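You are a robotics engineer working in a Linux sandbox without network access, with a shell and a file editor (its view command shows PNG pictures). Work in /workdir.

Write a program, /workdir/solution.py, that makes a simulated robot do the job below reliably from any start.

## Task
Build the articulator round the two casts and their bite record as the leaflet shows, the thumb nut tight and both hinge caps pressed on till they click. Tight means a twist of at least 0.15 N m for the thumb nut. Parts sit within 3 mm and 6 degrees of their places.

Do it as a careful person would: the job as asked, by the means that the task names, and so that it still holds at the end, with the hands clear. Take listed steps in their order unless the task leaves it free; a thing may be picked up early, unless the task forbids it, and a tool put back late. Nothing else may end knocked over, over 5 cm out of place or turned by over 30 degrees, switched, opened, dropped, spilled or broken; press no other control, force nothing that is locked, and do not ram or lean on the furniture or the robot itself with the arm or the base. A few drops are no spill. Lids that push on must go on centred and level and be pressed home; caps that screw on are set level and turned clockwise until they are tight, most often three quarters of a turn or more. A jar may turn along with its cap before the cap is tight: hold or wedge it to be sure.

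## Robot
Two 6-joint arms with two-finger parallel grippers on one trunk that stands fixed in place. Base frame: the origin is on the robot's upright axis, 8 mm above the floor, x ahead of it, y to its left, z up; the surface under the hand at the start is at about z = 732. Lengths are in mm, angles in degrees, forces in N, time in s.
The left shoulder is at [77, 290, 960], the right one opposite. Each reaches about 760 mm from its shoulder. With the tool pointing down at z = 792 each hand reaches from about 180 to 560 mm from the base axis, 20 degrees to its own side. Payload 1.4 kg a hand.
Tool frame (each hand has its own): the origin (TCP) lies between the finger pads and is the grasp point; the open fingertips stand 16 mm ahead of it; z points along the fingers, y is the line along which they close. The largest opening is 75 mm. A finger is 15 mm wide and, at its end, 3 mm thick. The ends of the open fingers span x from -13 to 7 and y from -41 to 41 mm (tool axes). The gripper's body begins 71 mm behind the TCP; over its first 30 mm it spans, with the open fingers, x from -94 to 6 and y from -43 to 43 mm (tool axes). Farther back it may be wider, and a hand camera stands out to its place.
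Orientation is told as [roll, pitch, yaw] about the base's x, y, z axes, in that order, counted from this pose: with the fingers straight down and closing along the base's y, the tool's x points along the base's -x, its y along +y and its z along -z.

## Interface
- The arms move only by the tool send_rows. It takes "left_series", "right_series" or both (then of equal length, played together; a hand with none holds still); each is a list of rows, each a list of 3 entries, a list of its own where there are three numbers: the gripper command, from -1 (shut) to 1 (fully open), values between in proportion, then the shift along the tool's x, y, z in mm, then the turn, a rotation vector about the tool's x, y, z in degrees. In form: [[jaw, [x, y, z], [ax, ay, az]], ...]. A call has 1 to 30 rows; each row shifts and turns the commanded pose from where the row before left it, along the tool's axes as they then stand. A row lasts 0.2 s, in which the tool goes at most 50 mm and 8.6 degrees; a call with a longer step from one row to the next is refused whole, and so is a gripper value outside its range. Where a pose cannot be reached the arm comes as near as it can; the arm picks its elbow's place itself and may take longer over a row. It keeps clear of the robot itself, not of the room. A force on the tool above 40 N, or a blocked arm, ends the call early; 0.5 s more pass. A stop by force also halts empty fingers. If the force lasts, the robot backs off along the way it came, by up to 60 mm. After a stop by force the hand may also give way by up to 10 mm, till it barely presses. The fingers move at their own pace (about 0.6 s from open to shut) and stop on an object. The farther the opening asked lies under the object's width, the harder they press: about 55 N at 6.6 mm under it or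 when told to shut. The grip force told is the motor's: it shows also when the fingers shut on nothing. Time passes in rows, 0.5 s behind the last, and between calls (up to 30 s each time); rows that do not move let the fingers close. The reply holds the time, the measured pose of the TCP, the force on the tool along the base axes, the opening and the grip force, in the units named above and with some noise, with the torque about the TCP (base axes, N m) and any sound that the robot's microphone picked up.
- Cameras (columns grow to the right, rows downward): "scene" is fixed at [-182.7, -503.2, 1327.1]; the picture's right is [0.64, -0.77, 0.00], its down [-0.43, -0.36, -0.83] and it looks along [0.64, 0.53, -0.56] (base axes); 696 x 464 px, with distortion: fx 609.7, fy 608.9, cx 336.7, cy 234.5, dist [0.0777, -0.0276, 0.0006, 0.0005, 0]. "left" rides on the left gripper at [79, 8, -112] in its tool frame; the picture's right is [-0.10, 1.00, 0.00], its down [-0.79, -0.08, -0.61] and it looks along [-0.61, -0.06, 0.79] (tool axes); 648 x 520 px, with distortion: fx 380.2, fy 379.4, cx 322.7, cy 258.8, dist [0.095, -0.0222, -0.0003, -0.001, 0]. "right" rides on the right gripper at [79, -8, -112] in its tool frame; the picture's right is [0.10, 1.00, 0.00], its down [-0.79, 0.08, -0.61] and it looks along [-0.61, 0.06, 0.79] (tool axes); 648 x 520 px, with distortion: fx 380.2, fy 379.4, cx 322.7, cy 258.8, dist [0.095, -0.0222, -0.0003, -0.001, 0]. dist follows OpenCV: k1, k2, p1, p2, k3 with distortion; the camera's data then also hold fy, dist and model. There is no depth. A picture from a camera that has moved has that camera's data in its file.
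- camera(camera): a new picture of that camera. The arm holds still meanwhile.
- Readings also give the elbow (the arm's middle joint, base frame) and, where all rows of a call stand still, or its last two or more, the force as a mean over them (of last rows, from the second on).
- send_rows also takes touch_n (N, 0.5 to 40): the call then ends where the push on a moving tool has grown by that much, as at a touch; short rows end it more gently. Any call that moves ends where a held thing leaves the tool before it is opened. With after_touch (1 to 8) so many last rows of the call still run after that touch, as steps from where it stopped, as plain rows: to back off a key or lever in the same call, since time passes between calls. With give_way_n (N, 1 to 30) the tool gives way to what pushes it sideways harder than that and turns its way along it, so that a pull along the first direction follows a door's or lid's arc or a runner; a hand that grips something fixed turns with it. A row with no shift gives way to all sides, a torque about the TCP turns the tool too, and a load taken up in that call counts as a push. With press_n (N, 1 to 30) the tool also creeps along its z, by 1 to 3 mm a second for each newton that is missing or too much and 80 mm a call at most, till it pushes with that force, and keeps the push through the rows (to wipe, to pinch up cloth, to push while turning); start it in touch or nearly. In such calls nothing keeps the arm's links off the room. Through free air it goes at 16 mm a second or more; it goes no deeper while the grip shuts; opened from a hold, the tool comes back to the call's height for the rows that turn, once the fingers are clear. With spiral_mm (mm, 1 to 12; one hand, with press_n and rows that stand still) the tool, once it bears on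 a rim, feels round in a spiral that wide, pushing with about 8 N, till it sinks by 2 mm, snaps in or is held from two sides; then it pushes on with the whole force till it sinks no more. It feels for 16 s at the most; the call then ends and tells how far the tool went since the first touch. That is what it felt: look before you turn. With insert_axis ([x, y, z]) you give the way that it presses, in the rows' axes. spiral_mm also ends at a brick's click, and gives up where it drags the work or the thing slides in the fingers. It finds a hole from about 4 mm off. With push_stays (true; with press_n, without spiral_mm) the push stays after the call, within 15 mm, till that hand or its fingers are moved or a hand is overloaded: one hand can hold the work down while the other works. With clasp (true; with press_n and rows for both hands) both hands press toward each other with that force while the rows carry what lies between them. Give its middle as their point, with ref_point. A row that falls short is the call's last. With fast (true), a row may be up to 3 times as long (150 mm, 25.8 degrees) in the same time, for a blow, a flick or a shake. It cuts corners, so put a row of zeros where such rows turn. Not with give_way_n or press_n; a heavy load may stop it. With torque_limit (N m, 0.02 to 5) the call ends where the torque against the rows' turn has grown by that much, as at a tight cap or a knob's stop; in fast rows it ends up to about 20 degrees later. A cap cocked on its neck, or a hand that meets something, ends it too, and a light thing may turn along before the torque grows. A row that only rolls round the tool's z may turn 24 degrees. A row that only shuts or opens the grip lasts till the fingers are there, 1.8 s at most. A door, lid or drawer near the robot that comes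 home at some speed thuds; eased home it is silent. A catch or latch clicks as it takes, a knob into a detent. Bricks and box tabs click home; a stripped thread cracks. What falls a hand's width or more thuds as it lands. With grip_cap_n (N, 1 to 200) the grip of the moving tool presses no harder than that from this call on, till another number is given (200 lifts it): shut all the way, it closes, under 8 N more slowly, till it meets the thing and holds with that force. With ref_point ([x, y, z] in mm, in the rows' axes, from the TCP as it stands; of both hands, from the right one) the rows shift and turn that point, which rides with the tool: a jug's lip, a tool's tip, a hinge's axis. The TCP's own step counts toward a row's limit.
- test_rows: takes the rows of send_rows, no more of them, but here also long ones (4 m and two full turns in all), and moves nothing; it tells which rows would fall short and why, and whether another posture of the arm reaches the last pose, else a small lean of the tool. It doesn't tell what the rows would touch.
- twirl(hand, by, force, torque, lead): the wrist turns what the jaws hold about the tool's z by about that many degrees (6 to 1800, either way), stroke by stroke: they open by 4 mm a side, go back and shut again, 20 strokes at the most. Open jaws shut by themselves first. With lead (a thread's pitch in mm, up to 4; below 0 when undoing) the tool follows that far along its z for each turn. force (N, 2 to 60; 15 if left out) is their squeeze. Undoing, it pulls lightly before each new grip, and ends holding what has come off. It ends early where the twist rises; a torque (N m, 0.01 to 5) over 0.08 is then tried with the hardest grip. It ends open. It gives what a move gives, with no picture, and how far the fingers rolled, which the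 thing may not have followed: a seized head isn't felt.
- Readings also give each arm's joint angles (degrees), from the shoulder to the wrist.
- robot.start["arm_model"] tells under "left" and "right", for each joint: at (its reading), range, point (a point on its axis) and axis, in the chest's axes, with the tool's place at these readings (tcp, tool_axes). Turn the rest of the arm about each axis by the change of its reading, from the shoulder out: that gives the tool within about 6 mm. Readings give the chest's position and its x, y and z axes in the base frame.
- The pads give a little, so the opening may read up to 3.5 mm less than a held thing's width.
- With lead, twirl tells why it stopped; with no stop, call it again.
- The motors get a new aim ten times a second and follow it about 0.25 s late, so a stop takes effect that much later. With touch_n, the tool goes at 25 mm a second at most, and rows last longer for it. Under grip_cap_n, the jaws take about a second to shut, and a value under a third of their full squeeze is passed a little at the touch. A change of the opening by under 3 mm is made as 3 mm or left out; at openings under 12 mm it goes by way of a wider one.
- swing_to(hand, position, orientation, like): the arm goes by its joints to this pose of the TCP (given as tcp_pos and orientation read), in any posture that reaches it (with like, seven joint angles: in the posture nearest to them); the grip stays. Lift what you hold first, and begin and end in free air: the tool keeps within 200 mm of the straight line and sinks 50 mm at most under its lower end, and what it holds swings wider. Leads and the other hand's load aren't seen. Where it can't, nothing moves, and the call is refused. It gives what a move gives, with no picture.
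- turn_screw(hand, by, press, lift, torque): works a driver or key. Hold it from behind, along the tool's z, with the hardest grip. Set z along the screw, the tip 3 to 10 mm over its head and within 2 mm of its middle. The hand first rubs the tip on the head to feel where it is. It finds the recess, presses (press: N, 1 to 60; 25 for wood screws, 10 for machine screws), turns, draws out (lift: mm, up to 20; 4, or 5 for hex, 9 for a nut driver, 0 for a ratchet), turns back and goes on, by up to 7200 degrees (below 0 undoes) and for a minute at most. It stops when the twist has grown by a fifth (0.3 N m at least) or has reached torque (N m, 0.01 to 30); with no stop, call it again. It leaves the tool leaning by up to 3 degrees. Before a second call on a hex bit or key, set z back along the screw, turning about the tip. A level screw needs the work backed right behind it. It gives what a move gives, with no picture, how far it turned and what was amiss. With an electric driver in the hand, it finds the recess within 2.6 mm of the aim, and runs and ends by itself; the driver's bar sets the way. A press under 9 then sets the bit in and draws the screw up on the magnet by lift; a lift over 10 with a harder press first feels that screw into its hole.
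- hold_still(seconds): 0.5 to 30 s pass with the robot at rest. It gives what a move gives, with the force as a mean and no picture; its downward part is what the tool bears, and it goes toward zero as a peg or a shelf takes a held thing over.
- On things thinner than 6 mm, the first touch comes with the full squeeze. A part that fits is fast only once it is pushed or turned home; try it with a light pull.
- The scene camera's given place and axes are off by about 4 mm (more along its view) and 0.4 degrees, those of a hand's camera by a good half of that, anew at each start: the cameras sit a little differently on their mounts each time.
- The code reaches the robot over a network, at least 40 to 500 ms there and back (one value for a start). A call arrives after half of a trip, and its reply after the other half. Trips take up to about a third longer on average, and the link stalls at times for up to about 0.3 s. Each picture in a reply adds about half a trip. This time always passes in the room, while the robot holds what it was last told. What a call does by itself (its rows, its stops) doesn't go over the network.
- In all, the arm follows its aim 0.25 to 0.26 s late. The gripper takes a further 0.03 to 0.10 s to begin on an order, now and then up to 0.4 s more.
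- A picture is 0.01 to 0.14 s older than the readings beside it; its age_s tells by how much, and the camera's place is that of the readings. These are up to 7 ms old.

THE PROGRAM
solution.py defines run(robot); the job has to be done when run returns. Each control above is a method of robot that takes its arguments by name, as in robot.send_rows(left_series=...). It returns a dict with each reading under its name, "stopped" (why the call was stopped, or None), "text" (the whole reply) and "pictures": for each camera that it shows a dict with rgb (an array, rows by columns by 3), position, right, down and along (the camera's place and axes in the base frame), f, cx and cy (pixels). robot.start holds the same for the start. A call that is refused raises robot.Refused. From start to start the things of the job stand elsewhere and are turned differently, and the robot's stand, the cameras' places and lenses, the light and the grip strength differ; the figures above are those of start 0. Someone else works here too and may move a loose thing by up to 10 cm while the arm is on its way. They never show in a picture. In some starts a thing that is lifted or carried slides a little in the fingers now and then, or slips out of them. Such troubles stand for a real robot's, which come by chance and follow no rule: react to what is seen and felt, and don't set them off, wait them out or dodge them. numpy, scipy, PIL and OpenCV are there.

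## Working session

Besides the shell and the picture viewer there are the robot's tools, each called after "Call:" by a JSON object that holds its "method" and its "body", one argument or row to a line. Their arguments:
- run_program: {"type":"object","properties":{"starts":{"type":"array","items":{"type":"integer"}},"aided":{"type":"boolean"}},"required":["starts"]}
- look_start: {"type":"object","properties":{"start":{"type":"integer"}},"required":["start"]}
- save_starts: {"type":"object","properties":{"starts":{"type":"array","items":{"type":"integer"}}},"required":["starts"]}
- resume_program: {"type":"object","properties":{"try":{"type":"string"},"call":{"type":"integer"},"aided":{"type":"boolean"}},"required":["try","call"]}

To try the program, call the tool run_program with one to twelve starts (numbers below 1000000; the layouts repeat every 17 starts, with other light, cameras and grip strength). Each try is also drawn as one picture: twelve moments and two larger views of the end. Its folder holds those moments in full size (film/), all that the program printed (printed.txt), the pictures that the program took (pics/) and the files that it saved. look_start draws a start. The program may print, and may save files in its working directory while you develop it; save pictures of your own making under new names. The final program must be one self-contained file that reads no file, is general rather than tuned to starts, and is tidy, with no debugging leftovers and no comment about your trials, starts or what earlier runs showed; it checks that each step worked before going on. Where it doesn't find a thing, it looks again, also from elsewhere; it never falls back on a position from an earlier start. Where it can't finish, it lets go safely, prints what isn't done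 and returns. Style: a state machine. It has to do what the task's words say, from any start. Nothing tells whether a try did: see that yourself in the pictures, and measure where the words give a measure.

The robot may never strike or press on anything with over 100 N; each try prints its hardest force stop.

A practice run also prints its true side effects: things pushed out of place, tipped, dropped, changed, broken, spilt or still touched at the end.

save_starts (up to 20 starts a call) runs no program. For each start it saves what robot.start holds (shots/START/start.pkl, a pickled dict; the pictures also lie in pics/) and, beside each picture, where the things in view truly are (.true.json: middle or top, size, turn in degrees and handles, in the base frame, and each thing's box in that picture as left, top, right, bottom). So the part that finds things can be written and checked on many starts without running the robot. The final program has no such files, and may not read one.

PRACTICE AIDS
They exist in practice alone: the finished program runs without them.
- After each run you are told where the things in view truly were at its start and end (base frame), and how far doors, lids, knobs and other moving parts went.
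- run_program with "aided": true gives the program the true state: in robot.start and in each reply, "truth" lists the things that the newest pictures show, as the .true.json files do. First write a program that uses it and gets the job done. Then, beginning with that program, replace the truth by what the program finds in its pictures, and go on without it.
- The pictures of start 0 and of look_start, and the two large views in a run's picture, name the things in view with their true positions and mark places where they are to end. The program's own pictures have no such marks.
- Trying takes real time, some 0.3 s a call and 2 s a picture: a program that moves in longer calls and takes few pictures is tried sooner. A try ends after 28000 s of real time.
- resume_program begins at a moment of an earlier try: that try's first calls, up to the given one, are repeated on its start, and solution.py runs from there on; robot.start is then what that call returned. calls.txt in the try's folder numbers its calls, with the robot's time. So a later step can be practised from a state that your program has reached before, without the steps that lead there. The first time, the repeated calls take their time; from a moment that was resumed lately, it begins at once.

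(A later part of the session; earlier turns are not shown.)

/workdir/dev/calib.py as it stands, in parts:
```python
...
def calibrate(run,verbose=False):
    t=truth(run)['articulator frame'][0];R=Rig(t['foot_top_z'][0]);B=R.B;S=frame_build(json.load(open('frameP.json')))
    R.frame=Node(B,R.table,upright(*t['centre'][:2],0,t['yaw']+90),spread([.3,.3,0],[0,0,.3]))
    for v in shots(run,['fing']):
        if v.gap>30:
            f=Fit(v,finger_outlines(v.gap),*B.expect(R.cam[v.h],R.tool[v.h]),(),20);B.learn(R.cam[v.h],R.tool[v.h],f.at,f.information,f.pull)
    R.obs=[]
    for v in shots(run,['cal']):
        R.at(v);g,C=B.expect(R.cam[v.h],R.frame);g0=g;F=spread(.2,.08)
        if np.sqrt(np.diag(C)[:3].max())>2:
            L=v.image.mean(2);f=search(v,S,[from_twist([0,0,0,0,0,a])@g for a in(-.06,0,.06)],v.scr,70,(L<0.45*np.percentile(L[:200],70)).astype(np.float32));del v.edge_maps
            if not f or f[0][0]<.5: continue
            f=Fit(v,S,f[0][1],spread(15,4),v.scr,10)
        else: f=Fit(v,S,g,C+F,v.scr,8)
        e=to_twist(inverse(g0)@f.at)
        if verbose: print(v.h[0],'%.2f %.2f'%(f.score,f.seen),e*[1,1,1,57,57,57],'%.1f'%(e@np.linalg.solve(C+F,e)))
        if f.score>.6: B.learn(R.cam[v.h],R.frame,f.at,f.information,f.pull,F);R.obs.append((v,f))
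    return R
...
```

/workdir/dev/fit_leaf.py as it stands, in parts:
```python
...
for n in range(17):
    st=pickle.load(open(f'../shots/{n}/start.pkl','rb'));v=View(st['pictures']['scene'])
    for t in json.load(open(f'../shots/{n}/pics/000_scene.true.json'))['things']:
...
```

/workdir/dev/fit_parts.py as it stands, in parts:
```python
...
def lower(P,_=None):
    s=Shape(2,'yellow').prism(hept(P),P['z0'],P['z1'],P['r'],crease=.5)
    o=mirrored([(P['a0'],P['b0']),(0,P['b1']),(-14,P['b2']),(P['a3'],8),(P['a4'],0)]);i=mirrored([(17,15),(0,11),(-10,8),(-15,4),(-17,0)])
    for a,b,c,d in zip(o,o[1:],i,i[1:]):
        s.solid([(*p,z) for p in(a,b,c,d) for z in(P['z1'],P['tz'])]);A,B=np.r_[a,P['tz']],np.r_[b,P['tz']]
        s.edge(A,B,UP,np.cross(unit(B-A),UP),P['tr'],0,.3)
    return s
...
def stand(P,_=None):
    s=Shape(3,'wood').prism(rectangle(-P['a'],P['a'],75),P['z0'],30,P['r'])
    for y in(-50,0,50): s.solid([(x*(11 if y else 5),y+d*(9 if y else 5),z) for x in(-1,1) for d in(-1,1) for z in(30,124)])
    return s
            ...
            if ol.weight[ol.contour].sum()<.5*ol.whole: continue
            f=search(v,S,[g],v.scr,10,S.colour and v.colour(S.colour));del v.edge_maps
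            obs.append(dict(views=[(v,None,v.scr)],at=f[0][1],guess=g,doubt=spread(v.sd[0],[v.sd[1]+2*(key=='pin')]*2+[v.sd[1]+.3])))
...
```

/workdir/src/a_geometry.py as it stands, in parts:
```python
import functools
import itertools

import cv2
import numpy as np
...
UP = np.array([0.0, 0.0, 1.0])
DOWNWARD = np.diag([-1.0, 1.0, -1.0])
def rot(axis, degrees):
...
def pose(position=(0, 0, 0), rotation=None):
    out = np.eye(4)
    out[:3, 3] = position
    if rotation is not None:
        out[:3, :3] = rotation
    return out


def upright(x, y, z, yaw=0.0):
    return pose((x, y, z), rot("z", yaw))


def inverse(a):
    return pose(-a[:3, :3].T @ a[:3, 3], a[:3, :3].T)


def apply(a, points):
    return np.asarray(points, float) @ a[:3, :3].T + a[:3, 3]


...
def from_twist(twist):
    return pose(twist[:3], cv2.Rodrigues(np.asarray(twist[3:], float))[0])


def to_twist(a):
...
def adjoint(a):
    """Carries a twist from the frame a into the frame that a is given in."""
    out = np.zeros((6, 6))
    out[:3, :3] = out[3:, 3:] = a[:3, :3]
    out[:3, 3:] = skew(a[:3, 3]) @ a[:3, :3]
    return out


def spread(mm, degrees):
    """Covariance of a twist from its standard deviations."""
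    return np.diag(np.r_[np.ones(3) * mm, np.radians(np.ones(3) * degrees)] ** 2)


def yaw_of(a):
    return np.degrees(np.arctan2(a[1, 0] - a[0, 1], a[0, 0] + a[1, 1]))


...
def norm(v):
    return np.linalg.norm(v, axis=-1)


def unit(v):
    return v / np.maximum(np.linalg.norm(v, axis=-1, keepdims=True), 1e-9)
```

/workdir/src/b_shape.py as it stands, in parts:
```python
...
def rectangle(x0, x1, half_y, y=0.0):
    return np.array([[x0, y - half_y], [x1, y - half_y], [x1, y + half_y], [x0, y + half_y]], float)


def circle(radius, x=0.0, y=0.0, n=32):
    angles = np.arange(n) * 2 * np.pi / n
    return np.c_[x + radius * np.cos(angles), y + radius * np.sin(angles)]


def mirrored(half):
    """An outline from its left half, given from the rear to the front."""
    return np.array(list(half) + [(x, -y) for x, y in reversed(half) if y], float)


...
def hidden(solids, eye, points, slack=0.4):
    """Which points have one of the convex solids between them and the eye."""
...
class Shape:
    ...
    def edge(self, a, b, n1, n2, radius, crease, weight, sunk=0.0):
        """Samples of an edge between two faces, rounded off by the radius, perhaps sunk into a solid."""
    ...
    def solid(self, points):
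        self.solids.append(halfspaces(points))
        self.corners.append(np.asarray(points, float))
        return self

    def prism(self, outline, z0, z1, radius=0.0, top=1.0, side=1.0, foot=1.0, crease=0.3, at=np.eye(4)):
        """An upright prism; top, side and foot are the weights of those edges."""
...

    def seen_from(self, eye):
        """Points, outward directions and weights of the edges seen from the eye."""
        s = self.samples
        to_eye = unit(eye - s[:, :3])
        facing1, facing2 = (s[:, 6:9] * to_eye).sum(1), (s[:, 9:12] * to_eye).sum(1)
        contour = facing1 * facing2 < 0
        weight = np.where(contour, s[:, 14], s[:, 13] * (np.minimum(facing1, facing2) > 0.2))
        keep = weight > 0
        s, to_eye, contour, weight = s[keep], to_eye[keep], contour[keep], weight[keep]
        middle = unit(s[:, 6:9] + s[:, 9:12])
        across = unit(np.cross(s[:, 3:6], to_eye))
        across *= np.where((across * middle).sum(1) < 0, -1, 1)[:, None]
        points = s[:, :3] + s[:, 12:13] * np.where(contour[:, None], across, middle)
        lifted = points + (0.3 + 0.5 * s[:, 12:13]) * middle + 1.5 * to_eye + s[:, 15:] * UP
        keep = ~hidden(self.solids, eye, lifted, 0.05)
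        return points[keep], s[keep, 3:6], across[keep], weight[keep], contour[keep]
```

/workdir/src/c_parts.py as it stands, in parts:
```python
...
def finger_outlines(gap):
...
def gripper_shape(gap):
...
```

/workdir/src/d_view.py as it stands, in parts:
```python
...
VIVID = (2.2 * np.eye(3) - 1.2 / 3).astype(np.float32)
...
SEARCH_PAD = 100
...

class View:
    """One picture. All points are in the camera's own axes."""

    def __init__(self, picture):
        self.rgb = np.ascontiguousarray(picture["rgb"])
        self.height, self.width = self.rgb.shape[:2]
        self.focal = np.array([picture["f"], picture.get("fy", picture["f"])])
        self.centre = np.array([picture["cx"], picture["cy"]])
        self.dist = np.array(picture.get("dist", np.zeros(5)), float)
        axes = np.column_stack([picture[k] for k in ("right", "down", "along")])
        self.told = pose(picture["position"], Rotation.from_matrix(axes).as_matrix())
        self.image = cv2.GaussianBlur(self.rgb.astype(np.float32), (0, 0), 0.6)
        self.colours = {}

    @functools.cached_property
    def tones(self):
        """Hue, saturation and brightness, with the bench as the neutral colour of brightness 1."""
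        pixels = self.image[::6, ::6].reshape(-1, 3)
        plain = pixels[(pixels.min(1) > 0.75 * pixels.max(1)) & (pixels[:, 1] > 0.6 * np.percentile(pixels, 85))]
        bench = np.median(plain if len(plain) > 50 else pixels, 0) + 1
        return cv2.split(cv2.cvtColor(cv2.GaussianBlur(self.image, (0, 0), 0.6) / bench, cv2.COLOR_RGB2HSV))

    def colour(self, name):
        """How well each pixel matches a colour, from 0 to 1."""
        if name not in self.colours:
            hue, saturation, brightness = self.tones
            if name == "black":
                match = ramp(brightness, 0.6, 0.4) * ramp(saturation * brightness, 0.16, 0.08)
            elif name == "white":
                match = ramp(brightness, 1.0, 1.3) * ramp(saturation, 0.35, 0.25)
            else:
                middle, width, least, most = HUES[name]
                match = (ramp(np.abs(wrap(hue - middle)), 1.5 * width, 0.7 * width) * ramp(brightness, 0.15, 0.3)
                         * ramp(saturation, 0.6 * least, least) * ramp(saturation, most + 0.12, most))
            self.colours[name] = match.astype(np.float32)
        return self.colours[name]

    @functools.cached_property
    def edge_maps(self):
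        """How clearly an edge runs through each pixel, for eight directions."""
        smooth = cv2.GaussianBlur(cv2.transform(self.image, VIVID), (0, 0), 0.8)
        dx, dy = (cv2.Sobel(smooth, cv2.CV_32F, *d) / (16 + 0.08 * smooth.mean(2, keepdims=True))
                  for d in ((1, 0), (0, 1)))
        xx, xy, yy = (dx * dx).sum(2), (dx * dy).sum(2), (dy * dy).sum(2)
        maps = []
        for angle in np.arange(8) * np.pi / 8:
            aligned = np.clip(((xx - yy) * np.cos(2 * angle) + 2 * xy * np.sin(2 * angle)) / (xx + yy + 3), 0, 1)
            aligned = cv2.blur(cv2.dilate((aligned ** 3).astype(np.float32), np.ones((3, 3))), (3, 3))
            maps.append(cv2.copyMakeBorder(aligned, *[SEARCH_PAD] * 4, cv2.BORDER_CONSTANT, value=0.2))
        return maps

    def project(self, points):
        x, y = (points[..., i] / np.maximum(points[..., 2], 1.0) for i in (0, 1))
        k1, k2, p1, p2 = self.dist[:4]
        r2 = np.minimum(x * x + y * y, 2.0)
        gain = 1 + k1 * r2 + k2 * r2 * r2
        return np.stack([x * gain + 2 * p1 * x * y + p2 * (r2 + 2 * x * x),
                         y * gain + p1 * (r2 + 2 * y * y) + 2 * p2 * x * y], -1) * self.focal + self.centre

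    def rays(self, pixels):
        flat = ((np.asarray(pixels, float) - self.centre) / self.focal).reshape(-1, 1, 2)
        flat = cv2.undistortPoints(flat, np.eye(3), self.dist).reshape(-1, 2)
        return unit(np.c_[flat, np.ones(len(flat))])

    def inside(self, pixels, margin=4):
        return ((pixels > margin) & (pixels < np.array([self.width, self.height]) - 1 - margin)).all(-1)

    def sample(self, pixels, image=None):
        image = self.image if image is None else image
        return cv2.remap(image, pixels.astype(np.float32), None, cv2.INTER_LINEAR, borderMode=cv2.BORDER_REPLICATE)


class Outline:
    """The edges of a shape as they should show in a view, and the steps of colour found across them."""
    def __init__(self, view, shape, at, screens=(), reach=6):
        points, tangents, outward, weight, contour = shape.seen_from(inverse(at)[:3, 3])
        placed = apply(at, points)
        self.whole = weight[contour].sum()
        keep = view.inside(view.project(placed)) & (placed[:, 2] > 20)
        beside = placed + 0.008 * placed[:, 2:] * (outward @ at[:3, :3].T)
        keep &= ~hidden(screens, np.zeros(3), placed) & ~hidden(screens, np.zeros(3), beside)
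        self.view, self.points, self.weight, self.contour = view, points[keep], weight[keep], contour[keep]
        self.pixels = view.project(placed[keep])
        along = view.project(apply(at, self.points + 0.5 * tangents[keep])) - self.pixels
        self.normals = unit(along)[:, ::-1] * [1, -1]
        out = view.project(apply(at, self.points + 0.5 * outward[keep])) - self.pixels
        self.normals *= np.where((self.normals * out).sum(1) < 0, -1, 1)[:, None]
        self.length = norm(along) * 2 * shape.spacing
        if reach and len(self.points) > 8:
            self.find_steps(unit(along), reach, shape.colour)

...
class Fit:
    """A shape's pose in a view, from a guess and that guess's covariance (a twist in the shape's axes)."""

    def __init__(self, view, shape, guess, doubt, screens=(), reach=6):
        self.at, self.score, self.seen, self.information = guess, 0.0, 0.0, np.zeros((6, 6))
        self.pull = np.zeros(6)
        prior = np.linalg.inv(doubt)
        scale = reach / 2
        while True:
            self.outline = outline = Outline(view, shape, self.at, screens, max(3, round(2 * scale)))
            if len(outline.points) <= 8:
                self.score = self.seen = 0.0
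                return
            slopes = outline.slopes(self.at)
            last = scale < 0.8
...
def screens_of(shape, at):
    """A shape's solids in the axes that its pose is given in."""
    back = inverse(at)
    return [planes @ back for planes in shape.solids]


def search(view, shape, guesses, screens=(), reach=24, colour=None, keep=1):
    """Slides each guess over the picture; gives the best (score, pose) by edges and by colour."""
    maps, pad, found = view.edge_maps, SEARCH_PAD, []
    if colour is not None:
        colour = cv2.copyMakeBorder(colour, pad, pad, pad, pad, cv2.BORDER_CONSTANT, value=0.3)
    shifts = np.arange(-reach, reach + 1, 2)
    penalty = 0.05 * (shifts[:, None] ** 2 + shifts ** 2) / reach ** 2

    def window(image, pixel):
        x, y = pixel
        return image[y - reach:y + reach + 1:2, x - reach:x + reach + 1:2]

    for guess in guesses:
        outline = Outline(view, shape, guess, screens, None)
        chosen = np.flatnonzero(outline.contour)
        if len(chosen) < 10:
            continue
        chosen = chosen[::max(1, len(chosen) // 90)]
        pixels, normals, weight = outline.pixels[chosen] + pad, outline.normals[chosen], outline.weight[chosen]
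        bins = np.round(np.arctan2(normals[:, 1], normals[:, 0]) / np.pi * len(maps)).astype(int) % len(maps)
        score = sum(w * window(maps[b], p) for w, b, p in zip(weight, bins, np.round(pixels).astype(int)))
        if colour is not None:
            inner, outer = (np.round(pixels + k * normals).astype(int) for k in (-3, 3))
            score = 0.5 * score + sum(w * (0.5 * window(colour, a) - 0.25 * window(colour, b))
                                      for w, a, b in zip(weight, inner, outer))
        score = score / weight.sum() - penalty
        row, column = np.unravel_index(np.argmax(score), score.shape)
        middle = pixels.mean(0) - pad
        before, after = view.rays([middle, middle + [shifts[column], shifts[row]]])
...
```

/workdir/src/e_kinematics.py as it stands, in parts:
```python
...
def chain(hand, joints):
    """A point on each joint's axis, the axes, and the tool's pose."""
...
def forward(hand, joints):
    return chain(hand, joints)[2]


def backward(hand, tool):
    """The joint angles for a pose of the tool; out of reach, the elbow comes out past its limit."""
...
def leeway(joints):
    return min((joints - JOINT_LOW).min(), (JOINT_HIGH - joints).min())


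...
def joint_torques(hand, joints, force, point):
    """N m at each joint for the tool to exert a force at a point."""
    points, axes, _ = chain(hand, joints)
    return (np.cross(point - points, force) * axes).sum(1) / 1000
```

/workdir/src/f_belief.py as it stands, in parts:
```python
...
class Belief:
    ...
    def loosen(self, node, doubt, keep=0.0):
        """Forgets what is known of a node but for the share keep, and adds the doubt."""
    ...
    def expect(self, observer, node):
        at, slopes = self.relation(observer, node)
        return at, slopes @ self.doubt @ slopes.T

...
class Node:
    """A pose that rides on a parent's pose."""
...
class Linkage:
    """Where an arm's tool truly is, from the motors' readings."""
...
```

View /tmp/m.png

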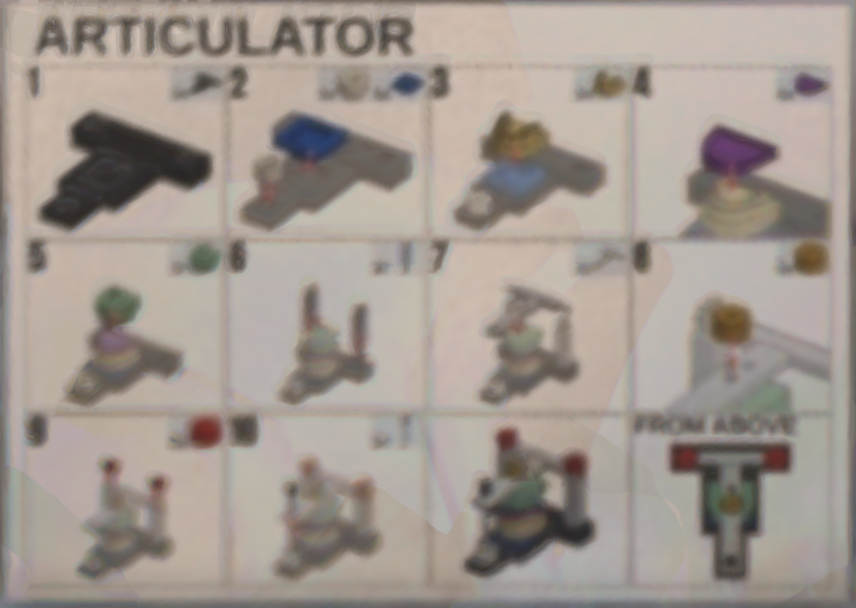

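```bash
cd /workdir
cat >> src/c_parts.py <<'E'
# ---------------------------------------------------------------------------
# The parts. Each has its origin under its middle, x toward the hinge, z up
# ---------------------------------------------------------------------------

CAST = mirrored([(28.5, 29), (-1.5, 29), (-22.5, 19), (-28.5, 0)])
TEETH_OUTSIDE = mirrored([(18, 26.9), (0, 23.2), (-14, 17.7), (-20.7, 8), (-22.3, 0)])
TEETH_INSIDE = mirrored([(17, 15), (0, 11), (-10, 8), (-15, 4), (-17, 0)])
UNSEEN = dict(top=0, side=0, foot=0)


def frame_shape():
    shape = Shape(3).prism(rectangle(47.6, 84, 74), 3.2, 28, 1.9, foot=0.7)
    shape.prism(rectangle(-30, 48.6, 36), 3.2, 18.3, 1.9, foot=0.7)
    shape.prism(rectangle(-84, -29, 20), 3.2, 18.4, 1.9, foot=0.7)
    shape.hole(rectangle(-12.3, 29.3, 16.45), 18.3, 0.3, 1.6).hole(circle(9.7, -63.1), 18.4, 0.3, 1.7)
    for y in (55.1, -55.1):
        shape.hole(rectangle(57.5, 74.1, 6.5, y), 28, 0.3, 1.5)
    return shape


def incisal_table_shape():
    shape = Shape().prism(circle(15), 7, 22, 1).prism(circle(9, n=12), 0, 7, **UNSEEN)
    return shape.hole(circle(7.9), 22, 0.3).hole(circle(4.9), 22, 0.3, 3.2)


def plate_shape():
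    shape = Shape(2, "blue").prism(rectangle(-27, 27, 27), 8, 20, 1.7).prism(rectangle(-20, 20, 16), 0, 8, **UNSEEN)
    return shape.hole(rectangle(-18.7, 18.7, 14.5), 20, 0.3, 1.8)


def lower_cast_shape():
    shape = Shape(2, "yellow").prism(CAST, 8, 23.4, 0.5, crease=0.5).prism(rectangle(-18, 18, 14), 0, 8, **UNSEEN)
    for a, b, c, d in zip(TEETH_OUTSIDE, TEETH_OUTSIDE[1:], TEETH_INSIDE, TEETH_INSIDE[1:]):
        shape.solid([(*corner, z) for corner in (a, b, c, d) for z in (23.4, 39.1)])
        a, b = np.r_[a, 39.1], np.r_[b, 39.1]
        shape.edge(a, b, UP, np.cross(unit(b - a), UP), 2.6, 0, 0.3)
    return shape


def record_shape():
    outline = mirrored([(24, 31.4), (-0.3, 27.1), (-17, 18.2), (-23.9, 7.3)])
    return Shape(2, "purple").prism(outline, 0, 11, 0.1, crease=0.2)


def upper_cast_shape():
    shape = Shape(2, "green").prism(CAST, 16.5, 36, 0.5, crease=0.5).prism(TEETH_OUTSIDE, 0, 16.5, **UNSEEN)
    shape.prism(circle(2.95, 0.6, n=16), 46, 59.6, foot=0, top=0.3, side=0.3)
    return shape.prism(circle(3, 19.6, n=16), 41.6, 42.6, foot=0, side=0, top=0.2, crease=1)


def post_shape():
    shape = Shape().prism(rectangle(-11, 11, 9), 20, 96, 1.3, crease=0.5, foot=0.5)
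    shape.prism(rectangle(-8, 8, 6), 0, 20, 0.5, top=0, side=0.5, foot=0.3)
    angles = np.linspace(-1.05, 1.05, 8)
    for side in (1, -1):
        shape.prism(side * 9 * np.c_[np.cos(angles), np.sin(angles)], 96, 112, foot=0, top=0.3, side=0.6)
    return shape


def arm_shape():
    shape = Shape().prism(rectangle(-75, 60, 13), 0.6, 12, 1.6, foot=0.5, crease=0.5)
    shape.prism(rectangle(59.2, 75, 45), 0, 12, 1.6, foot=0.5, crease=0.5)
    for ends in ((45, 67), (-67, -45)):
        shape.prism(circle(3.8, n=16), *ends, top=0.3, side=0.3, foot=0.3, crease=0, at=pose((67, 0, 6), rot("x", -90)))
    for radius, x in ((3.85, 29), (3.85, 10), (4.5, -61.7)):
        shape.hole(circle(radius, x, n=16), 12, 1.5)
    return shape


def pin_shape():
    shape = Shape().prism(circle(8.9), 94, 114, 0.8, crease=0)
    return shape.prism(circle(4, n=16), 0, 95, top=0, foot=0, side=0.7)


def leaflet_shape():
    board = pose((-96, 0, 2), rot("y", -60))
    shape = Shape(8).prism(rectangle(0, 297, 210), -3.5, 0, crease=0, at=board)
    lines = [[(x, -201, 0), (x, 201, 0)] for x in (7.5, 93, 180, 266.5)]
    lines += [[(7.5, y, 0), (266.5, y, 0)] for y in (-201, -101, 0, 101, 201)]
    for line in lines:
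        shape.contour(apply(board, line), [1, 1, 1], board[:3, 2], 0.5)
    return shape.prism(rectangle(-90, 96, 200), 0, 3, **UNSEEN)


@dataclass(frozen=True)
class Grip:
    """The fingers close across the part, turned by yaw, at x, with their tips at the height low."""
    width: float
    low: float
    x: float = 0.0
    yaw: float = 0.0
    cost: float = 0.0


def both_ways(*grips):
    return tuple(replace(grip, yaw=grip.yaw + turn) for grip in grips for turn in (0, 180))


@dataclass(frozen=True, eq=False)
class Kind:
    shape: Shape
    colour: str = None
    period: float = 360.0       # the turn after which it looks the same; ROUND for any turn
    grips: tuple = ()
    squeeze: float = 25.0       # N
    mouth: float = 8.0          # how far above its seat it first meets what takes it
    lead: tuple = (0, 0, 0)     # the point of it that goes in first


ROUND = 15.0
FRAME = Kind(frame_shape(), "black")
LEAFLET = Kind(leaflet_shape())
STAND = Kind(Shape(3, "wood").prism(rectangle(-25, 25, 75), 0.2, 30, 1.5), "wood", 180)
INCISAL_TABLE = Kind(incisal_table_shape(), "white", ROUND, (Grip(30, 10),), mouth=7)
PLATE = Kind(plate_shape(), "blue", 180, (Grip(54, 10.5), Grip(54, 10.5, yaw=90, cost=0.3)))
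LOWER_CAST = Kind(lower_cast_shape(), "yellow", 360, both_ways(Grip(58, 11, x=7), Grip(57, 11, yaw=90, cost=1)), 35)
RECORD = Kind(record_shape(), "purple", 360, both_ways(Grip(48, 2.2, yaw=90), Grip(59, 2.2, x=8, cost=1)), 15, 3.5)
UPPER_CAST = Kind(upper_cast_shape(), "green", 360,
                  both_ways(Grip(58, 20, x=7), Grip(57, 20, yaw=90, cost=1)), 35, 3.5)
POST = Kind(post_shape(), None, 180, (Grip(18, 72), Grip(22, 72, yaw=90)), 40, 20)
ARM = Kind(arm_shape(), None, 360, both_ways(Grip(26, 2.5, x=19)), 50, 24, (10, 0, 0))
NUT = Kind(Shape(2, "brass").prism(circle(12.25), -0.6, 14.4, 1.1, crease=0).hole(circle(3.3, n=16), 14.2, 1),
           "brass", ROUND, (Grip(24, 3),), 25, 12)
CAP = Kind(Shape(2, "red").prism(circle(13.9), 0, 14.9, 0.6, crease=0), "red", ROUND, (Grip(27, 3.5),), 30, 8)
PIN = Kind(pin_shape(), None, ROUND, (Grip(18, 97),), 35, 92)

# The leaflet's steps: each part's name and kind, its seat on the frame, and what it goes onto.
STEPS = (
    ("incisal table", INCISAL_TABLE, (-63, 0, 11), "frame"),
    ("mounting plate", PLATE, (8.5, 0, 10), "frame"),
    ("lower cast", LOWER_CAST, (8.5, 0, 22), "mounting plate"),
    ("bite record", RECORD, (7, 0, 58.5), "lower cast"),
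    ("upper cast", UPPER_CAST, (8.5, 0, 66), "bite record"),
    ("left post", POST, (66, 55, 8), "frame"),
    ("right post", POST, (66, -55, 8), "frame"),
    ("arm", ARM, (-1, 0, 102), "upper cast"),
    ("thumb nut", NUT, (9, 0, 114), "upper cast"),
    ("left cap", CAP, (66, 55, 114), "left post"),
    ("right cap", CAP, (66, -55, 114), "right post"),
    ("incisal pin", PIN, (-63, 0, 22), "arm"),
)
IN_STAND = {"left post": (0, 50, 10), "right post": (0, -50, 10), "incisal pin": (0, 0, 5)}


E
python3 - <<'E'
s=open('/workdir/src/a_geometry.py').read()
s=s.replace("import itertools\n","import itertools\nfrom dataclasses import dataclass, replace\n")
open('/workdir/src/a_geometry.py','w').write(s)
s=open('/workdir/src/b_shape.py').read()
s=s.replace('''    def seen_from(self, eye):''','''    @functools.cached_property
    def box(self):
        corners = np.vstack(self.corners)
        return np.array([corners.min(0), corners.max(0)])

    @property
    def middle(self):
        return self.box.mean(0)

    @functools.cached_property
    def radius(self):
        return norm(np.vstack(self.corners) - self.middle).max()

    @functools.cached_property
    def skin(self):
        """Some points all over the shape."""
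        points = np.vstack(self.corners + [self.samples[:, :3]])
        return points[np.unique(np.round(points / 8), axis=0, return_index=True)[1]]

    def seen_from(self, eye):''')
open('/workdir/src/b_shape.py','w').write(s)
s=open('/workdir/src/d_view.py').read()
a=s.index("    @functools.cached_property\n    def edge_maps");b=s.index("    def project(")
s=s[:a]+'''    @functools.cached_property
    def edges(self):
        return edge_maps(self.image)

'''+s[b:]
s=s.replace('''class View:
''','''def padded(image, value):
    return cv2.copyMakeBorder(image, *[SEARCH_PAD] * 4, cv2.BORDER_CONSTANT, value=value)


def edge_maps(image):
    """How clearly an edge runs through each pixel, for eight directions."""
    smooth = cv2.GaussianBlur(cv2.transform(image, VIVID), (0, 0), 0.8)
    total = np.ones((1, 3))
    dx, dy = (cv2.Sobel(smooth, cv2.CV_32F, *d) for d in ((1, 0), (0, 1)))
    xx, xy, yy = (cv2.transform(product, total) for product in (dx * dx, dx * dy, dy * dy))
    strength = xx + yy + 3 * (16 + 0.027 * cv2.transform(smooth, total)) ** 2
    cosine, sine, maps = (xx - yy) / strength, 2 * xy / strength, []
    for angle in np.arange(8) * np.pi / 4:
        aligned = np.maximum(cv2.addWeighted(cosine, np.cos(angle), sine, np.sin(angle), 0), 0)
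        maps.append(padded(cv2.blur(cv2.dilate(aligned * aligned * aligned, np.ones((3, 3))), (3, 3)), 0.2))
    return maps


def direction_bins(normals):
    return np.round(np.arctan2(normals[:, 1], normals[:, 0]) / np.pi * 8).astype(int) % 8


class View:
''')
s=s.replace('''        keep &= ~hidden(screens, np.zeros(3), placed) & ~hidden(screens, np.zeros(3), beside)
''','''        tested = np.vstack([placed - 1.5 * unit(placed), beside - 3.5 * unit(beside)])
        keep &= ~hidden(screens, np.zeros(3), tested).reshape(2, -1).any(0)
''')
s=s.replace('''    def __init__(self, view, shape, guess, doubt, screens=(), reach=6):
        self.at, self.score, self.seen, self.information = guess, 0.0, 0.0, np.zeros((6, 6))
        self.pull = np.zeros(6)
''','''    def __init__(self, view, shape, guess, doubt, screens=(), reach=6, start=None):
        self.at = guess if start is None else start
        self.score, self.seen, self.information, self.pull = 0.0, 0.0, np.zeros((6, 6)), np.zeros(6)
''')
s=s.replace("maps, pad, found = view.edge_maps, SEARCH_PAD, []","maps, pad, found = view.edges, SEARCH_PAD, []")
s=s.replace("colour = cv2.copyMakeBorder(colour, pad, pad, pad, pad, cv2.BORDER_CONSTANT, value=0.3)","colour = padded(view.colour(colour), 0.3)")
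s=s.replace("        bins = np.round(np.arctan2(normals[:, 1], normals[:, 0]) / np.pi * len(maps)).astype(int) % len(maps)\n","        bins = direction_bins(normals)\n")
open('/workdir/src/d_view.py','w').write(s)
for f in('calib','fit_parts','fit_frame'):
    s=open(f'/workdir/dev/{f}.py').read().replace('edge_maps','edges').replace("S.colour and v.colour(S.colour)","S.colour").replace("(L<0.45*np.percentile(L[:200],70)).astype(np.float32)","'black'");open(f'/workdir/dev/{f}.py','w').write(s)
E
cat > src/g_hand.py <<'E'
# ---------------------------------------------------------------------------
# Moving a soft arm exactly: commands lead the joints by their friction and load
# ---------------------------------------------------------------------------

class Setback(Exception):
    """A step did not work."""


CAMERA_MOUNT = {"left": from_twist([80.49, 7.14, -111.49, -0.4973, -0.54676, 1.60152]),
                "right": from_twist([79.49, -6.96, -111.98, -0.53443, -0.48377, 1.41511])}
STIFFNESS = np.radians([80, 80, 80, 10, 10, 10])              # N m per degree
FRICTION = np.array([0.32, 1.2, 0.72, 0.6, 0.65, 0.65])       # degrees that a moving joint trails
SMALLEST_STEP = np.array([0.15, 0.12, 0.6, 0.05, 0.06, 0.1])  # degrees that a joint can move by
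WIDE_OPEN = 75.0
PAD = np.array([0.0, 0.0, 10.0])


class Hand:
    def __init__(self, robot, belief, name):
        self.robot, self.name = robot, name
        self.reply = robot.start
        self.linkage = Linkage(belief, name, backward(name, self.read_pose()))
        self.tool = Node(belief, self.linkage, np.eye(4), spread(0.5, 0.1))
        self.camera = Node(belief, self.tool, CAMERA_MOUNT[name], spread(2.5, 0.25))
        self.command, self.load = self.joints, np.zeros(6)
        self.opening, self.squeeze = WIDE_OPEN, 30.0
        self.in_step = False
        self.other = None

    def reading(self, what):
        return np.array(self.reply[f"{self.name}_{what}"], float)

    def read_pose(self):
        turn = Rotation.from_euler("xyz", self.reading("orientation"), degrees=True)
        return pose(self.reading("tcp_pos"), turn.as_matrix() @ DOWNWARD)

    @property
    def joints(self):
        return self.linkage.joints

    @property
    def gap(self):
        return float(self.reading("finger_gap"))

    def joints_for(self, tool):
        return self.linkage.joints_for(tool @ inverse(self.tool.rest))

    def tool_at(self, joints):
        return self.linkage.tool_at(joints) @ self.tool.rest

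    def take(self, reply):
        self.reply = reply
        self.linkage.follow(backward(self.name, self.read_pose()))

    def heard(self, sound):
        return sound in self.reply["text"].lower()

    def synchronise(self):
        """Makes the commanded pose a known one; rows only tell steps from it."""
        here = self.read_pose()
        try:
            self.take(self.robot.swing_to(hand=self.name, position=self.reading("tcp_pos").tolist(),
                                          orientation=self.reading("orientation").tolist()))
            self.in_step = True
        except self.robot.Refused:
            return
        self.command = backward(self.name, here)

    def rows_to(self, command):
        for count in itertools.count(1):
            poses = [forward(self.name, joints) for joints in np.linspace(self.command, command, count + 1)]
            steps = np.array([to_twist(inverse(a) @ b) for a, b in zip(poses, poses[1:])])
            if norm(steps[:, :3]).max() < 48 and norm(steps[:, 3:]).max() < np.radians(8.4):
                self.command, jaw = command, 2 * self.opening / WIDE_OPEN - 1
                return [[jaw, step[:3].tolist(), np.degrees(step[3:]).tolist()] for step in steps]

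    def send(self, commands, **options):
        rows = [row for command in commands for row in self.rows_to(command)]
        for first in range(0, len(rows), 30):
            series = {f"{self.name}_series": rows[first:first + 30]}
            self.take(self.robot.send_rows(**series, grip_cap_n=self.squeeze, **options))
            reasons = [f"{key}: {text}" for key, text in self.reply.items()
                       if text and (key.startswith("stopped") or "out of reach" in key)]
            if reasons:
                self.command, self.in_step = self.joints, False
                raise Setback(reasons[0])

    def follow(self, path, extra=0.0, free=True):
        """Goes through these joint angles; extra is the lead for a force that the tool is to exert."""
        before, path = self.joints, np.vstack([self.joints, path])
        way = np.tanh(np.diff(path, axis=0) / 0.02)
        self.send(path + self.load + FRICTION * np.vstack([way, way[-1]]) + extra)
        if free:
            steady = (np.abs(way[-3:].mean(0)) > 0.95) & (np.abs(self.joints - before) > 2 * SMALLEST_STEP + 0.3)
            self.learn_load(way[-1], 0.7 * steady)

    def learn_load(self, way, rate):
        self.load += rate * np.clip(self.command - self.joints - FRICTION * way - self.load, -0.8, 0.8)

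    def line(self, start, goal, pace):
        """Joint angles along a straight way between two sets of them, pace mm apart."""
        a, b = self.tool_at(start), self.tool_at(goal)
        count = int(max(norm(b[:3, 3] - a[:3, 3]), 4 * np.abs(goal - start).max()) / pace) + 1
        swung = np.linspace(start, goal, count + 1)[1:]
        straight = np.array([self.joints_for(pose(position, self.tool_at(joints)[:3, :3]))
                             for joints, position in zip(swung, np.linspace(a[:3, 3], b[:3, 3], count + 1)[1:])])
        return straight if min(map(leeway, straight)) > -1 else swung

    def glide(self, goal, pace=8.0, free=True):
        joints = self.joints_for(goal)
        if leeway(joints) < -4:
            raise Setback("the arm does not reach there")
        self.follow(self.line(self.joints, joints, pace), free=free)

    def missing(self, goal, point):
        """The shift of a point of the tool, and the turn, that would bring the tool to the goal."""
        here = self.tool.placed
        return np.r_[apply(goal, point) - apply(here, point), to_twist(goal @ inverse(here))[3:]]

    def lead_for(self, joints, point, force, twist=0.0):
        """The lead of the joints for a force at a point of the tool and a twist about the upright."""
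        torques = joint_torques(self.name, joints, force, apply(forward(self.name, joints), point))
        return (torques + twist * chain(self.name, joints)[1][:, 2]) / STIFFNESS

    def creep(self, goal, point, push=0.0, free=True):
        """One small step; joints that would stick and then jump stay still, and the others make up for them."""
        twists = self.linkage.twists(self.joints)
        twists[:3] += np.cross(twists[3:].T, apply(self.tool.placed, point)).T
        weights, missing = np.array([1, 1, 0.6, 30, 30, 50]), self.missing(goal, point)
        moving = np.ones(6, bool)
        while True:
            step = np.linalg.lstsq(weights[:, None] * twists * moving, weights * missing, rcond=1e-6)[0] * moving
            small = moving & (np.abs(step) < SMALLEST_STEP)
            if not small.any():
                break
            moving[np.argmax(SMALLEST_STEP * small)] = False
        before, way = self.joints, np.sign(step)
        step += moving * (way * JOINT_PLAY + self.linkage.play)
        lead = np.clip(way * (self.command - before - self.load), FRICTION, FRICTION + 0.6 * free)
        start = before + self.load + way * lead + self.lead_for(before, point, -push * UP)
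        self.send([start, start + step])
        if free:
            self.learn_load(way, 0.3 * (way * (self.joints - before) > 0.1))

    def settle(self, goal, point=PAD, within=0.5, tries=6):
        for _ in range(tries):
            missing = self.missing(goal, point)
            if norm(missing[:3] * [1, 1, 0.5]) < within and norm(missing[3:]) < np.radians(0.7 + within):
                return
            if norm(missing[:3]) > 12 or norm(missing[3:]) > np.radians(5):
                self.glide(goal)
            else:
                self.creep(goal, point)

    def relax(self):
        self.send([self.joints + self.load])

    def set_jaws(self, opening, squeeze=None):
        self.opening, self.squeeze = float(np.clip(opening, 0, WIDE_OPEN)), squeeze or self.squeeze
        self.send([self.command] * (3 if opening else 7))


E
cat > src/h_world.py <<'E'
# ---------------------------------------------------------------------------
# Finding the things and keeping track of them
# ---------------------------------------------------------------------------

MODEL_ERROR = spread(0.15, 0.1)
ANYWHERE = spread([40, 40, 0.15], [0.15, 0.15, 15])
NUDGED = spread([4, 4, 0.1], [0.1, 0.1, 5])
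SLID = spread(3, 5)
GOOD_FIT = 0.5


class Thing(Node):
    def __init__(self, belief, name, kind, seat=None, base=None):
        self.name, self.kind, self.shape, self.seat, self.base = name, kind, kind.shape, seat, base
        self.found, self.seated, self.misses = False, False, 0
        super().__init__(belief, None, np.eye(4), np.zeros((6, 6)))

    def attach(self, parent, rest, doubt):
        super().attach(parent, rest, self.possible(doubt))

    def possible(self, doubt):
        """A round thing's turn about its own axis neither shows nor matters."""
        keep = np.array([1, 1, 1, 1, 1, self.kind.period != ROUND])
        return doubt * keep * keep[:, None]

    @property
    def middle(self):
        return apply(self.placed, self.shape.middle)

    def turns(self):
        return [upright(0, 0, 0, yaw) for yaw in np.arange(0, 360, self.kind.period)]


class World:
    def __init__(self, robot):
        self.robot, self.belief = robot, Belief()
        self.bench = Node(self.belief, None, pose((0, 0, 738)), spread([0, 0, 15], [0.03, 0.03, 0]))
        self.left, self.right = self.hands = [Hand(robot, self.belief, name) for name in SIDE]
        self.left.other, self.right.other = self.right, self.left
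        self.frame, self.leaflet, self.stand = fixtures = [
            Thing(self.belief, *named) for named in (("frame", FRAME), ("leaflet", LEAFLET), ("stand", STAND))]
        self.named = {thing.name: thing for thing in fixtures}
        for name, kind, seat, base in STEPS:
            self.named[name] = Thing(self.belief, name, kind, pose(seat), self.named[base])
        self.things = list(self.named.values())
        self.parts = self.things[len(fixtures):]
        self.site = None

    def calibrate(self, hand):
        """Finds how the camera sits on its mount from the outlines of the fingers."""
        for opening in (38, WIDE_OPEN):
            hand.set_jaws(opening)
            fit = Fit(self.picture(hand), finger_outlines(hand.gap), *self.belief.expect(hand.camera, hand.tool), reach=20)
            if fit.score > GOOD_FIT:
                self.belief.learn(hand.camera, hand.tool, fit.at, fit.information, fit.pull)

    def picture(self, hand):
        return View(self.robot.camera(camera=hand.name)["pictures"][hand.name])

    def look(self, hand):
        """Takes a picture and learns from it; gives the things that it confirms."""
        return Sight(self, hand, self.picture(hand)).study()

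    def on_bench(self, position):
        if self.site is None:
            return 250 < position[0] < 750 and abs(position[1]) < 400
        x, y, _ = apply(inverse(self.site), position)
        return -220 < x < 370 and -520 < y < 470


class Sight:
    """What one picture tells of the world."""

    def __init__(self, world, hand, view):
        self.world, self.belief, self.hand, self.camera, self.view = world, world.belief, hand, hand.camera, view

    def study(self):
        world, confirmed = self.world, []
        for thing in world.things:
            if thing.found and self.track(thing):
                confirmed.append(thing)
        for thing in world.things:
            if not thing.found and (thing is world.frame or world.frame.parent) and self.find(thing):
                confirmed.append(thing)
        return confirmed

    def screens(self, thing, at):
        """The solids that may hide the thing, in the camera's axes."""
        screens = screens_of(gripper_shape(round(self.hand.gap)), inverse(self.camera.rest))
        middle, back = apply(at, thing.shape.middle), inverse(self.camera.placed)
        for other in self.world.things:
            if other is not thing and other.found:
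                other_at = back @ other.placed
                there = apply(other_at, other.shape.middle)
                if norm(unit(there) - unit(middle)) < other.shape.radius / norm(there) + thing.shape.radius / norm(middle) + 0.05:
                    screens += screens_of(other.shape, other_at)
        return screens

    def fit(self, thing, expected, doubt, screens):
        """The best fit within the doubt, by way of a search where that spans more than a few pixels."""
        shape, view = thing.shape, self.view
        outline = Outline(view, shape, expected, screens, None)
        if len(outline.points) > 8:
            slopes = outline.slopes(expected)
            blur = np.sqrt(np.percentile(((slopes @ doubt) * slopes).sum(1), 85))
            if blur > 2.5:
                steps = int(min(2.5 * np.sqrt(doubt[5, 5]) * shape.radius / 3, 4))
                guesses = [expected @ from_twist([0, 0, 0, 0, 0, 3 * k / shape.radius]) for k in range(-steps, steps + 1)]
                reach = 2 * int(min(1.5 * blur + 2, 45))
                for _, start in search(view, shape, guesses, screens, reach, thing.kind.colour):
                    return Fit(view, shape, expected, doubt, screens, 8, start)
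        return Fit(view, shape, expected, doubt, screens, 5)

    def track(self, thing):
        expected, doubt = self.belief.expect(self.camera, thing)
        middle = apply(expected, thing.shape.middle)
        if middle[2] < 30 or norm(middle[:2]) - thing.shape.radius > middle[2]:
            return False
        screens = self.screens(thing, expected)
        fit = self.fit(thing, expected, doubt + MODEL_ERROR, screens)
        if fit.seen < 0.2:
            return False
        loose = thing.parent is self.world.bench
        if fit.score < 0.8 and fit.seen > 0.35 and not thing.seated:
            slack = thing.possible(NUDGED if loose else self.slack(thing))
            moved = self.fit(thing, expected, doubt + MODEL_ERROR + slack, screens)
            if moved.score > max(fit.score + 0.12, GOOD_FIT + 0.05) and moved.seen > 0.3:
                self.belief.loosen(thing, slack, 1.0)
                fit = moved
        if fit.score > GOOD_FIT:
            thing.misses = 0
            self.learn(thing, fit)
            return True
        if loose and fit.seen > 0.5 and fit.score < 0.3 and thing is not self.world.leaflet:
            thing.found = False
        return False

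    def slack(self, thing):
        """A held thing slides along the pads and turns about the line between them."""
        if thing.parent is not self.hand.tool:
            return SLID
        carry = adjoint(inverse(thing.rest) @ pose(PAD))
        return carry @ spread([3, 0.3, 3], [2, 7, 2]) @ carry.T

    def learn(self, thing, fit):
        error = MODEL_ERROR * (100 if thing is self.world.leaflet else 1)
        self.belief.learn(self.camera, thing, fit.at, fit.information, fit.pull, error)

    def find(self, thing):
        world = self.world
        if thing.name in IN_STAND:
            return False
        bench, doubt = self.belief.expect(self.camera, world.bench)
        if thing is world.leaflet:
            candidates, reach = [[world.site @ upright(x, y, 0, yaw) for x in range(190, 320, 30)
                                  for y in range(-120, 121, 40) for yaw in (-4, 0, 4)]], 24
        else:
            candidates, reach = (self.blobs if thing.kind.colour else self.sweep)(thing, bench), 16
        best = None
        for rests in candidates:
            screens = self.screens(thing, bench @ rests[0])
            guesses = [bench @ rest for rest in rests]
            for _, start in search(self.view, thing.shape, guesses, screens, reach + 2 * int(thing.shape.radius / 12) % 24,
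                                   thing.kind.colour, 3):
                rest = inverse(bench) @ start
                rest = upright(*self.on_plane(bench, start[:3, 3], 0)[:2], 0, yaw_of(rest))
                carry = adjoint(inverse(rest))
                prior = carry @ doubt @ carry.T + thing.possible(ANYWHERE) + MODEL_ERROR
                fit = Fit(self.view, thing.shape, bench @ rest, prior, screens, 8)
                if self.convincing(thing, fit) and (best is None or fit.score > best[0].score):
                    best = fit, rest
        if best is None:
            return False
        thing.attach(world.bench, best[1], ANYWHERE)
        thing.found = True
        self.learn(thing, best[0])
        if world.site is None:
            world.site = thing.placed
        if thing is world.stand:
            self.fill_stand()
        return True

    def convincing(self, thing, fit):
        if thing is self.world.leaflet:
            return fit.score > 0.45 and fit.seen > 0.2
        if fit.score < 0.6 or fit.seen < 0.6:
            return False
        if not thing.kind.colour:
            return True
        outline = fit.outline
        inner = (outline.pixels - 3 * outline.normals)[outline.contour]
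        return self.view.sample(inner[None], self.view.colour(thing.kind.colour)).mean() > 0.3

    def fill_stand(self):
        """The posts and the pin stand in the stand's holes; each is confirmed before it is gripped."""
        world = self.world
        nearer = min(world.stand.turns(), key=lambda turn: norm(apply(world.stand.placed @ turn, IN_STAND["left post"])
                                                                - world.frame.middle))
        for name, hole in IN_STAND.items():
            thing = world.named[name]
            if thing.parent in (None, world.stand):
                lean = 2.0 if thing.kind is PIN else 0.5
                thing.attach(world.stand, nearer @ pose(hole), spread([0.4, 0.4, 0.3], [lean, lean, 1.5]))
                thing.found = True

    @staticmethod
    def on_plane(bench, ray, height):
        """Where a ray meets the level plane at a height over the bench, in the bench's axes."""
        eye, way = inverse(bench)[:3, 3], ray @ bench[:3, :3]
        return eye + way * (height - eye[2]) / min(way[2], -1e-6)

    def vacant(self, thing, position):
        """Whether the thing could lie there: on the bench, and not where another thing is."""
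        position = apply(self.world.bench.placed, position)
        others = [other for other in self.world.things if other.found and other is not thing]
        solids = [solid for other in others for solid in screens_of(other.shape, other.placed)]
        return self.world.on_bench(position) and not any((planes @ np.r_[position, 1]).max() < 3 for planes in solids)

    def blobs(self, thing, bench):
        """For each patch of the thing's colour and size, the ways in which the thing might lie there."""
        mask = (self.view.colour(thing.kind.colour) > 0.5).astype(np.uint8)
        for corners in gripper_shape(round(self.hand.gap)).corners:
            hull = cv2.convexHull(self.view.project(apply(inverse(self.camera.rest), corners)).astype(np.int32))
            cv2.polylines(cv2.fillConvexPoly(mask, hull, 0), [hull], True, 0, 9)
        mask = cv2.morphologyEx(mask, cv2.MORPH_OPEN, np.ones((3, 3), np.uint8))
        _, _, stats, centres = cv2.connectedComponentsWithStats(mask)
        found = []
        for area, ray in zip(stats[1:, cv2.CC_STAT_AREA], self.view.rays(centres)[1:]):
            position = self.on_plane(bench, ray, thing.shape.middle[2])
            size = thing.shape.radius * self.view.focal[0] / max(apply(bench, position)[2], 1)
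            if 0.4 < area / size ** 2 < 5 and self.vacant(thing, position):
                yaws = np.arange(0, thing.kind.period, 15 if thing.shape.radius < 60 else 7.5)
                found.append((-area, [upright(*position[:2], 0, yaw) for yaw in yaws]))
        return [rests for _, rests in sorted(found, key=lambda item: item[0])[:5]]

    def sweep(self, thing, bench, cell=1.5):
        """The likeliest places of the thing's outline, in the picture redrawn as if taken from straight above."""
        y, x = np.mgrid[-560:660:cell, 180:860:cell].astype(np.float32)
        coarse = np.stack([x, y, np.full_like(x, thing.shape.box[1, 2])], -1)
        pixels = self.view.project(apply(bench, coarse))
        rows, columns = np.nonzero(self.view.inside(pixels))
        if not len(rows):
            return []
        window = np.s_[rows.min():rows.max() + 1, columns.min():columns.max() + 1]
        x, y, pixels = x[window], y[window], pixels[window]
        shown = padded(self.view.inside(pixels).astype(np.float32), 0)
        maps = [layer * shown for layer in edge_maps(self.view.sample(pixels))]
        points, _, outward, _, contour = thing.shape.seen_from(1e4 * UP + 1)
        chosen = np.flatnonzero(contour)[::max(1, contour.sum() // 60)]
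        found = []
        for yaw in np.arange(0, thing.kind.period, 4 if thing.kind.period != ROUND else ROUND):
            offsets = np.round(points[chosen] @ rot("z", yaw).T / cell).astype(int) + SEARCH_PAD
            score = sum(maps[b][row:row + x.shape[0]:2, column:column + x.shape[1]:2]
                        for b, (column, row, _) in zip(direction_bins(outward[chosen] @ rot("z", yaw).T), offsets))
            _, top, _, (column, row) = cv2.minMaxLoc(score)
            position = np.array([x[2 * row, 2 * column], y[2 * row, 2 * column], thing.shape.middle[2]])
            if top > 0.4 * len(chosen) and self.vacant(thing, position):
                found.append((-top, [upright(*position[:2], 0, yaw)]))
        return [rests for _, rests in sorted(found, key=lambda item: item[0])[:4]]


E
```

```text
(no output)
```

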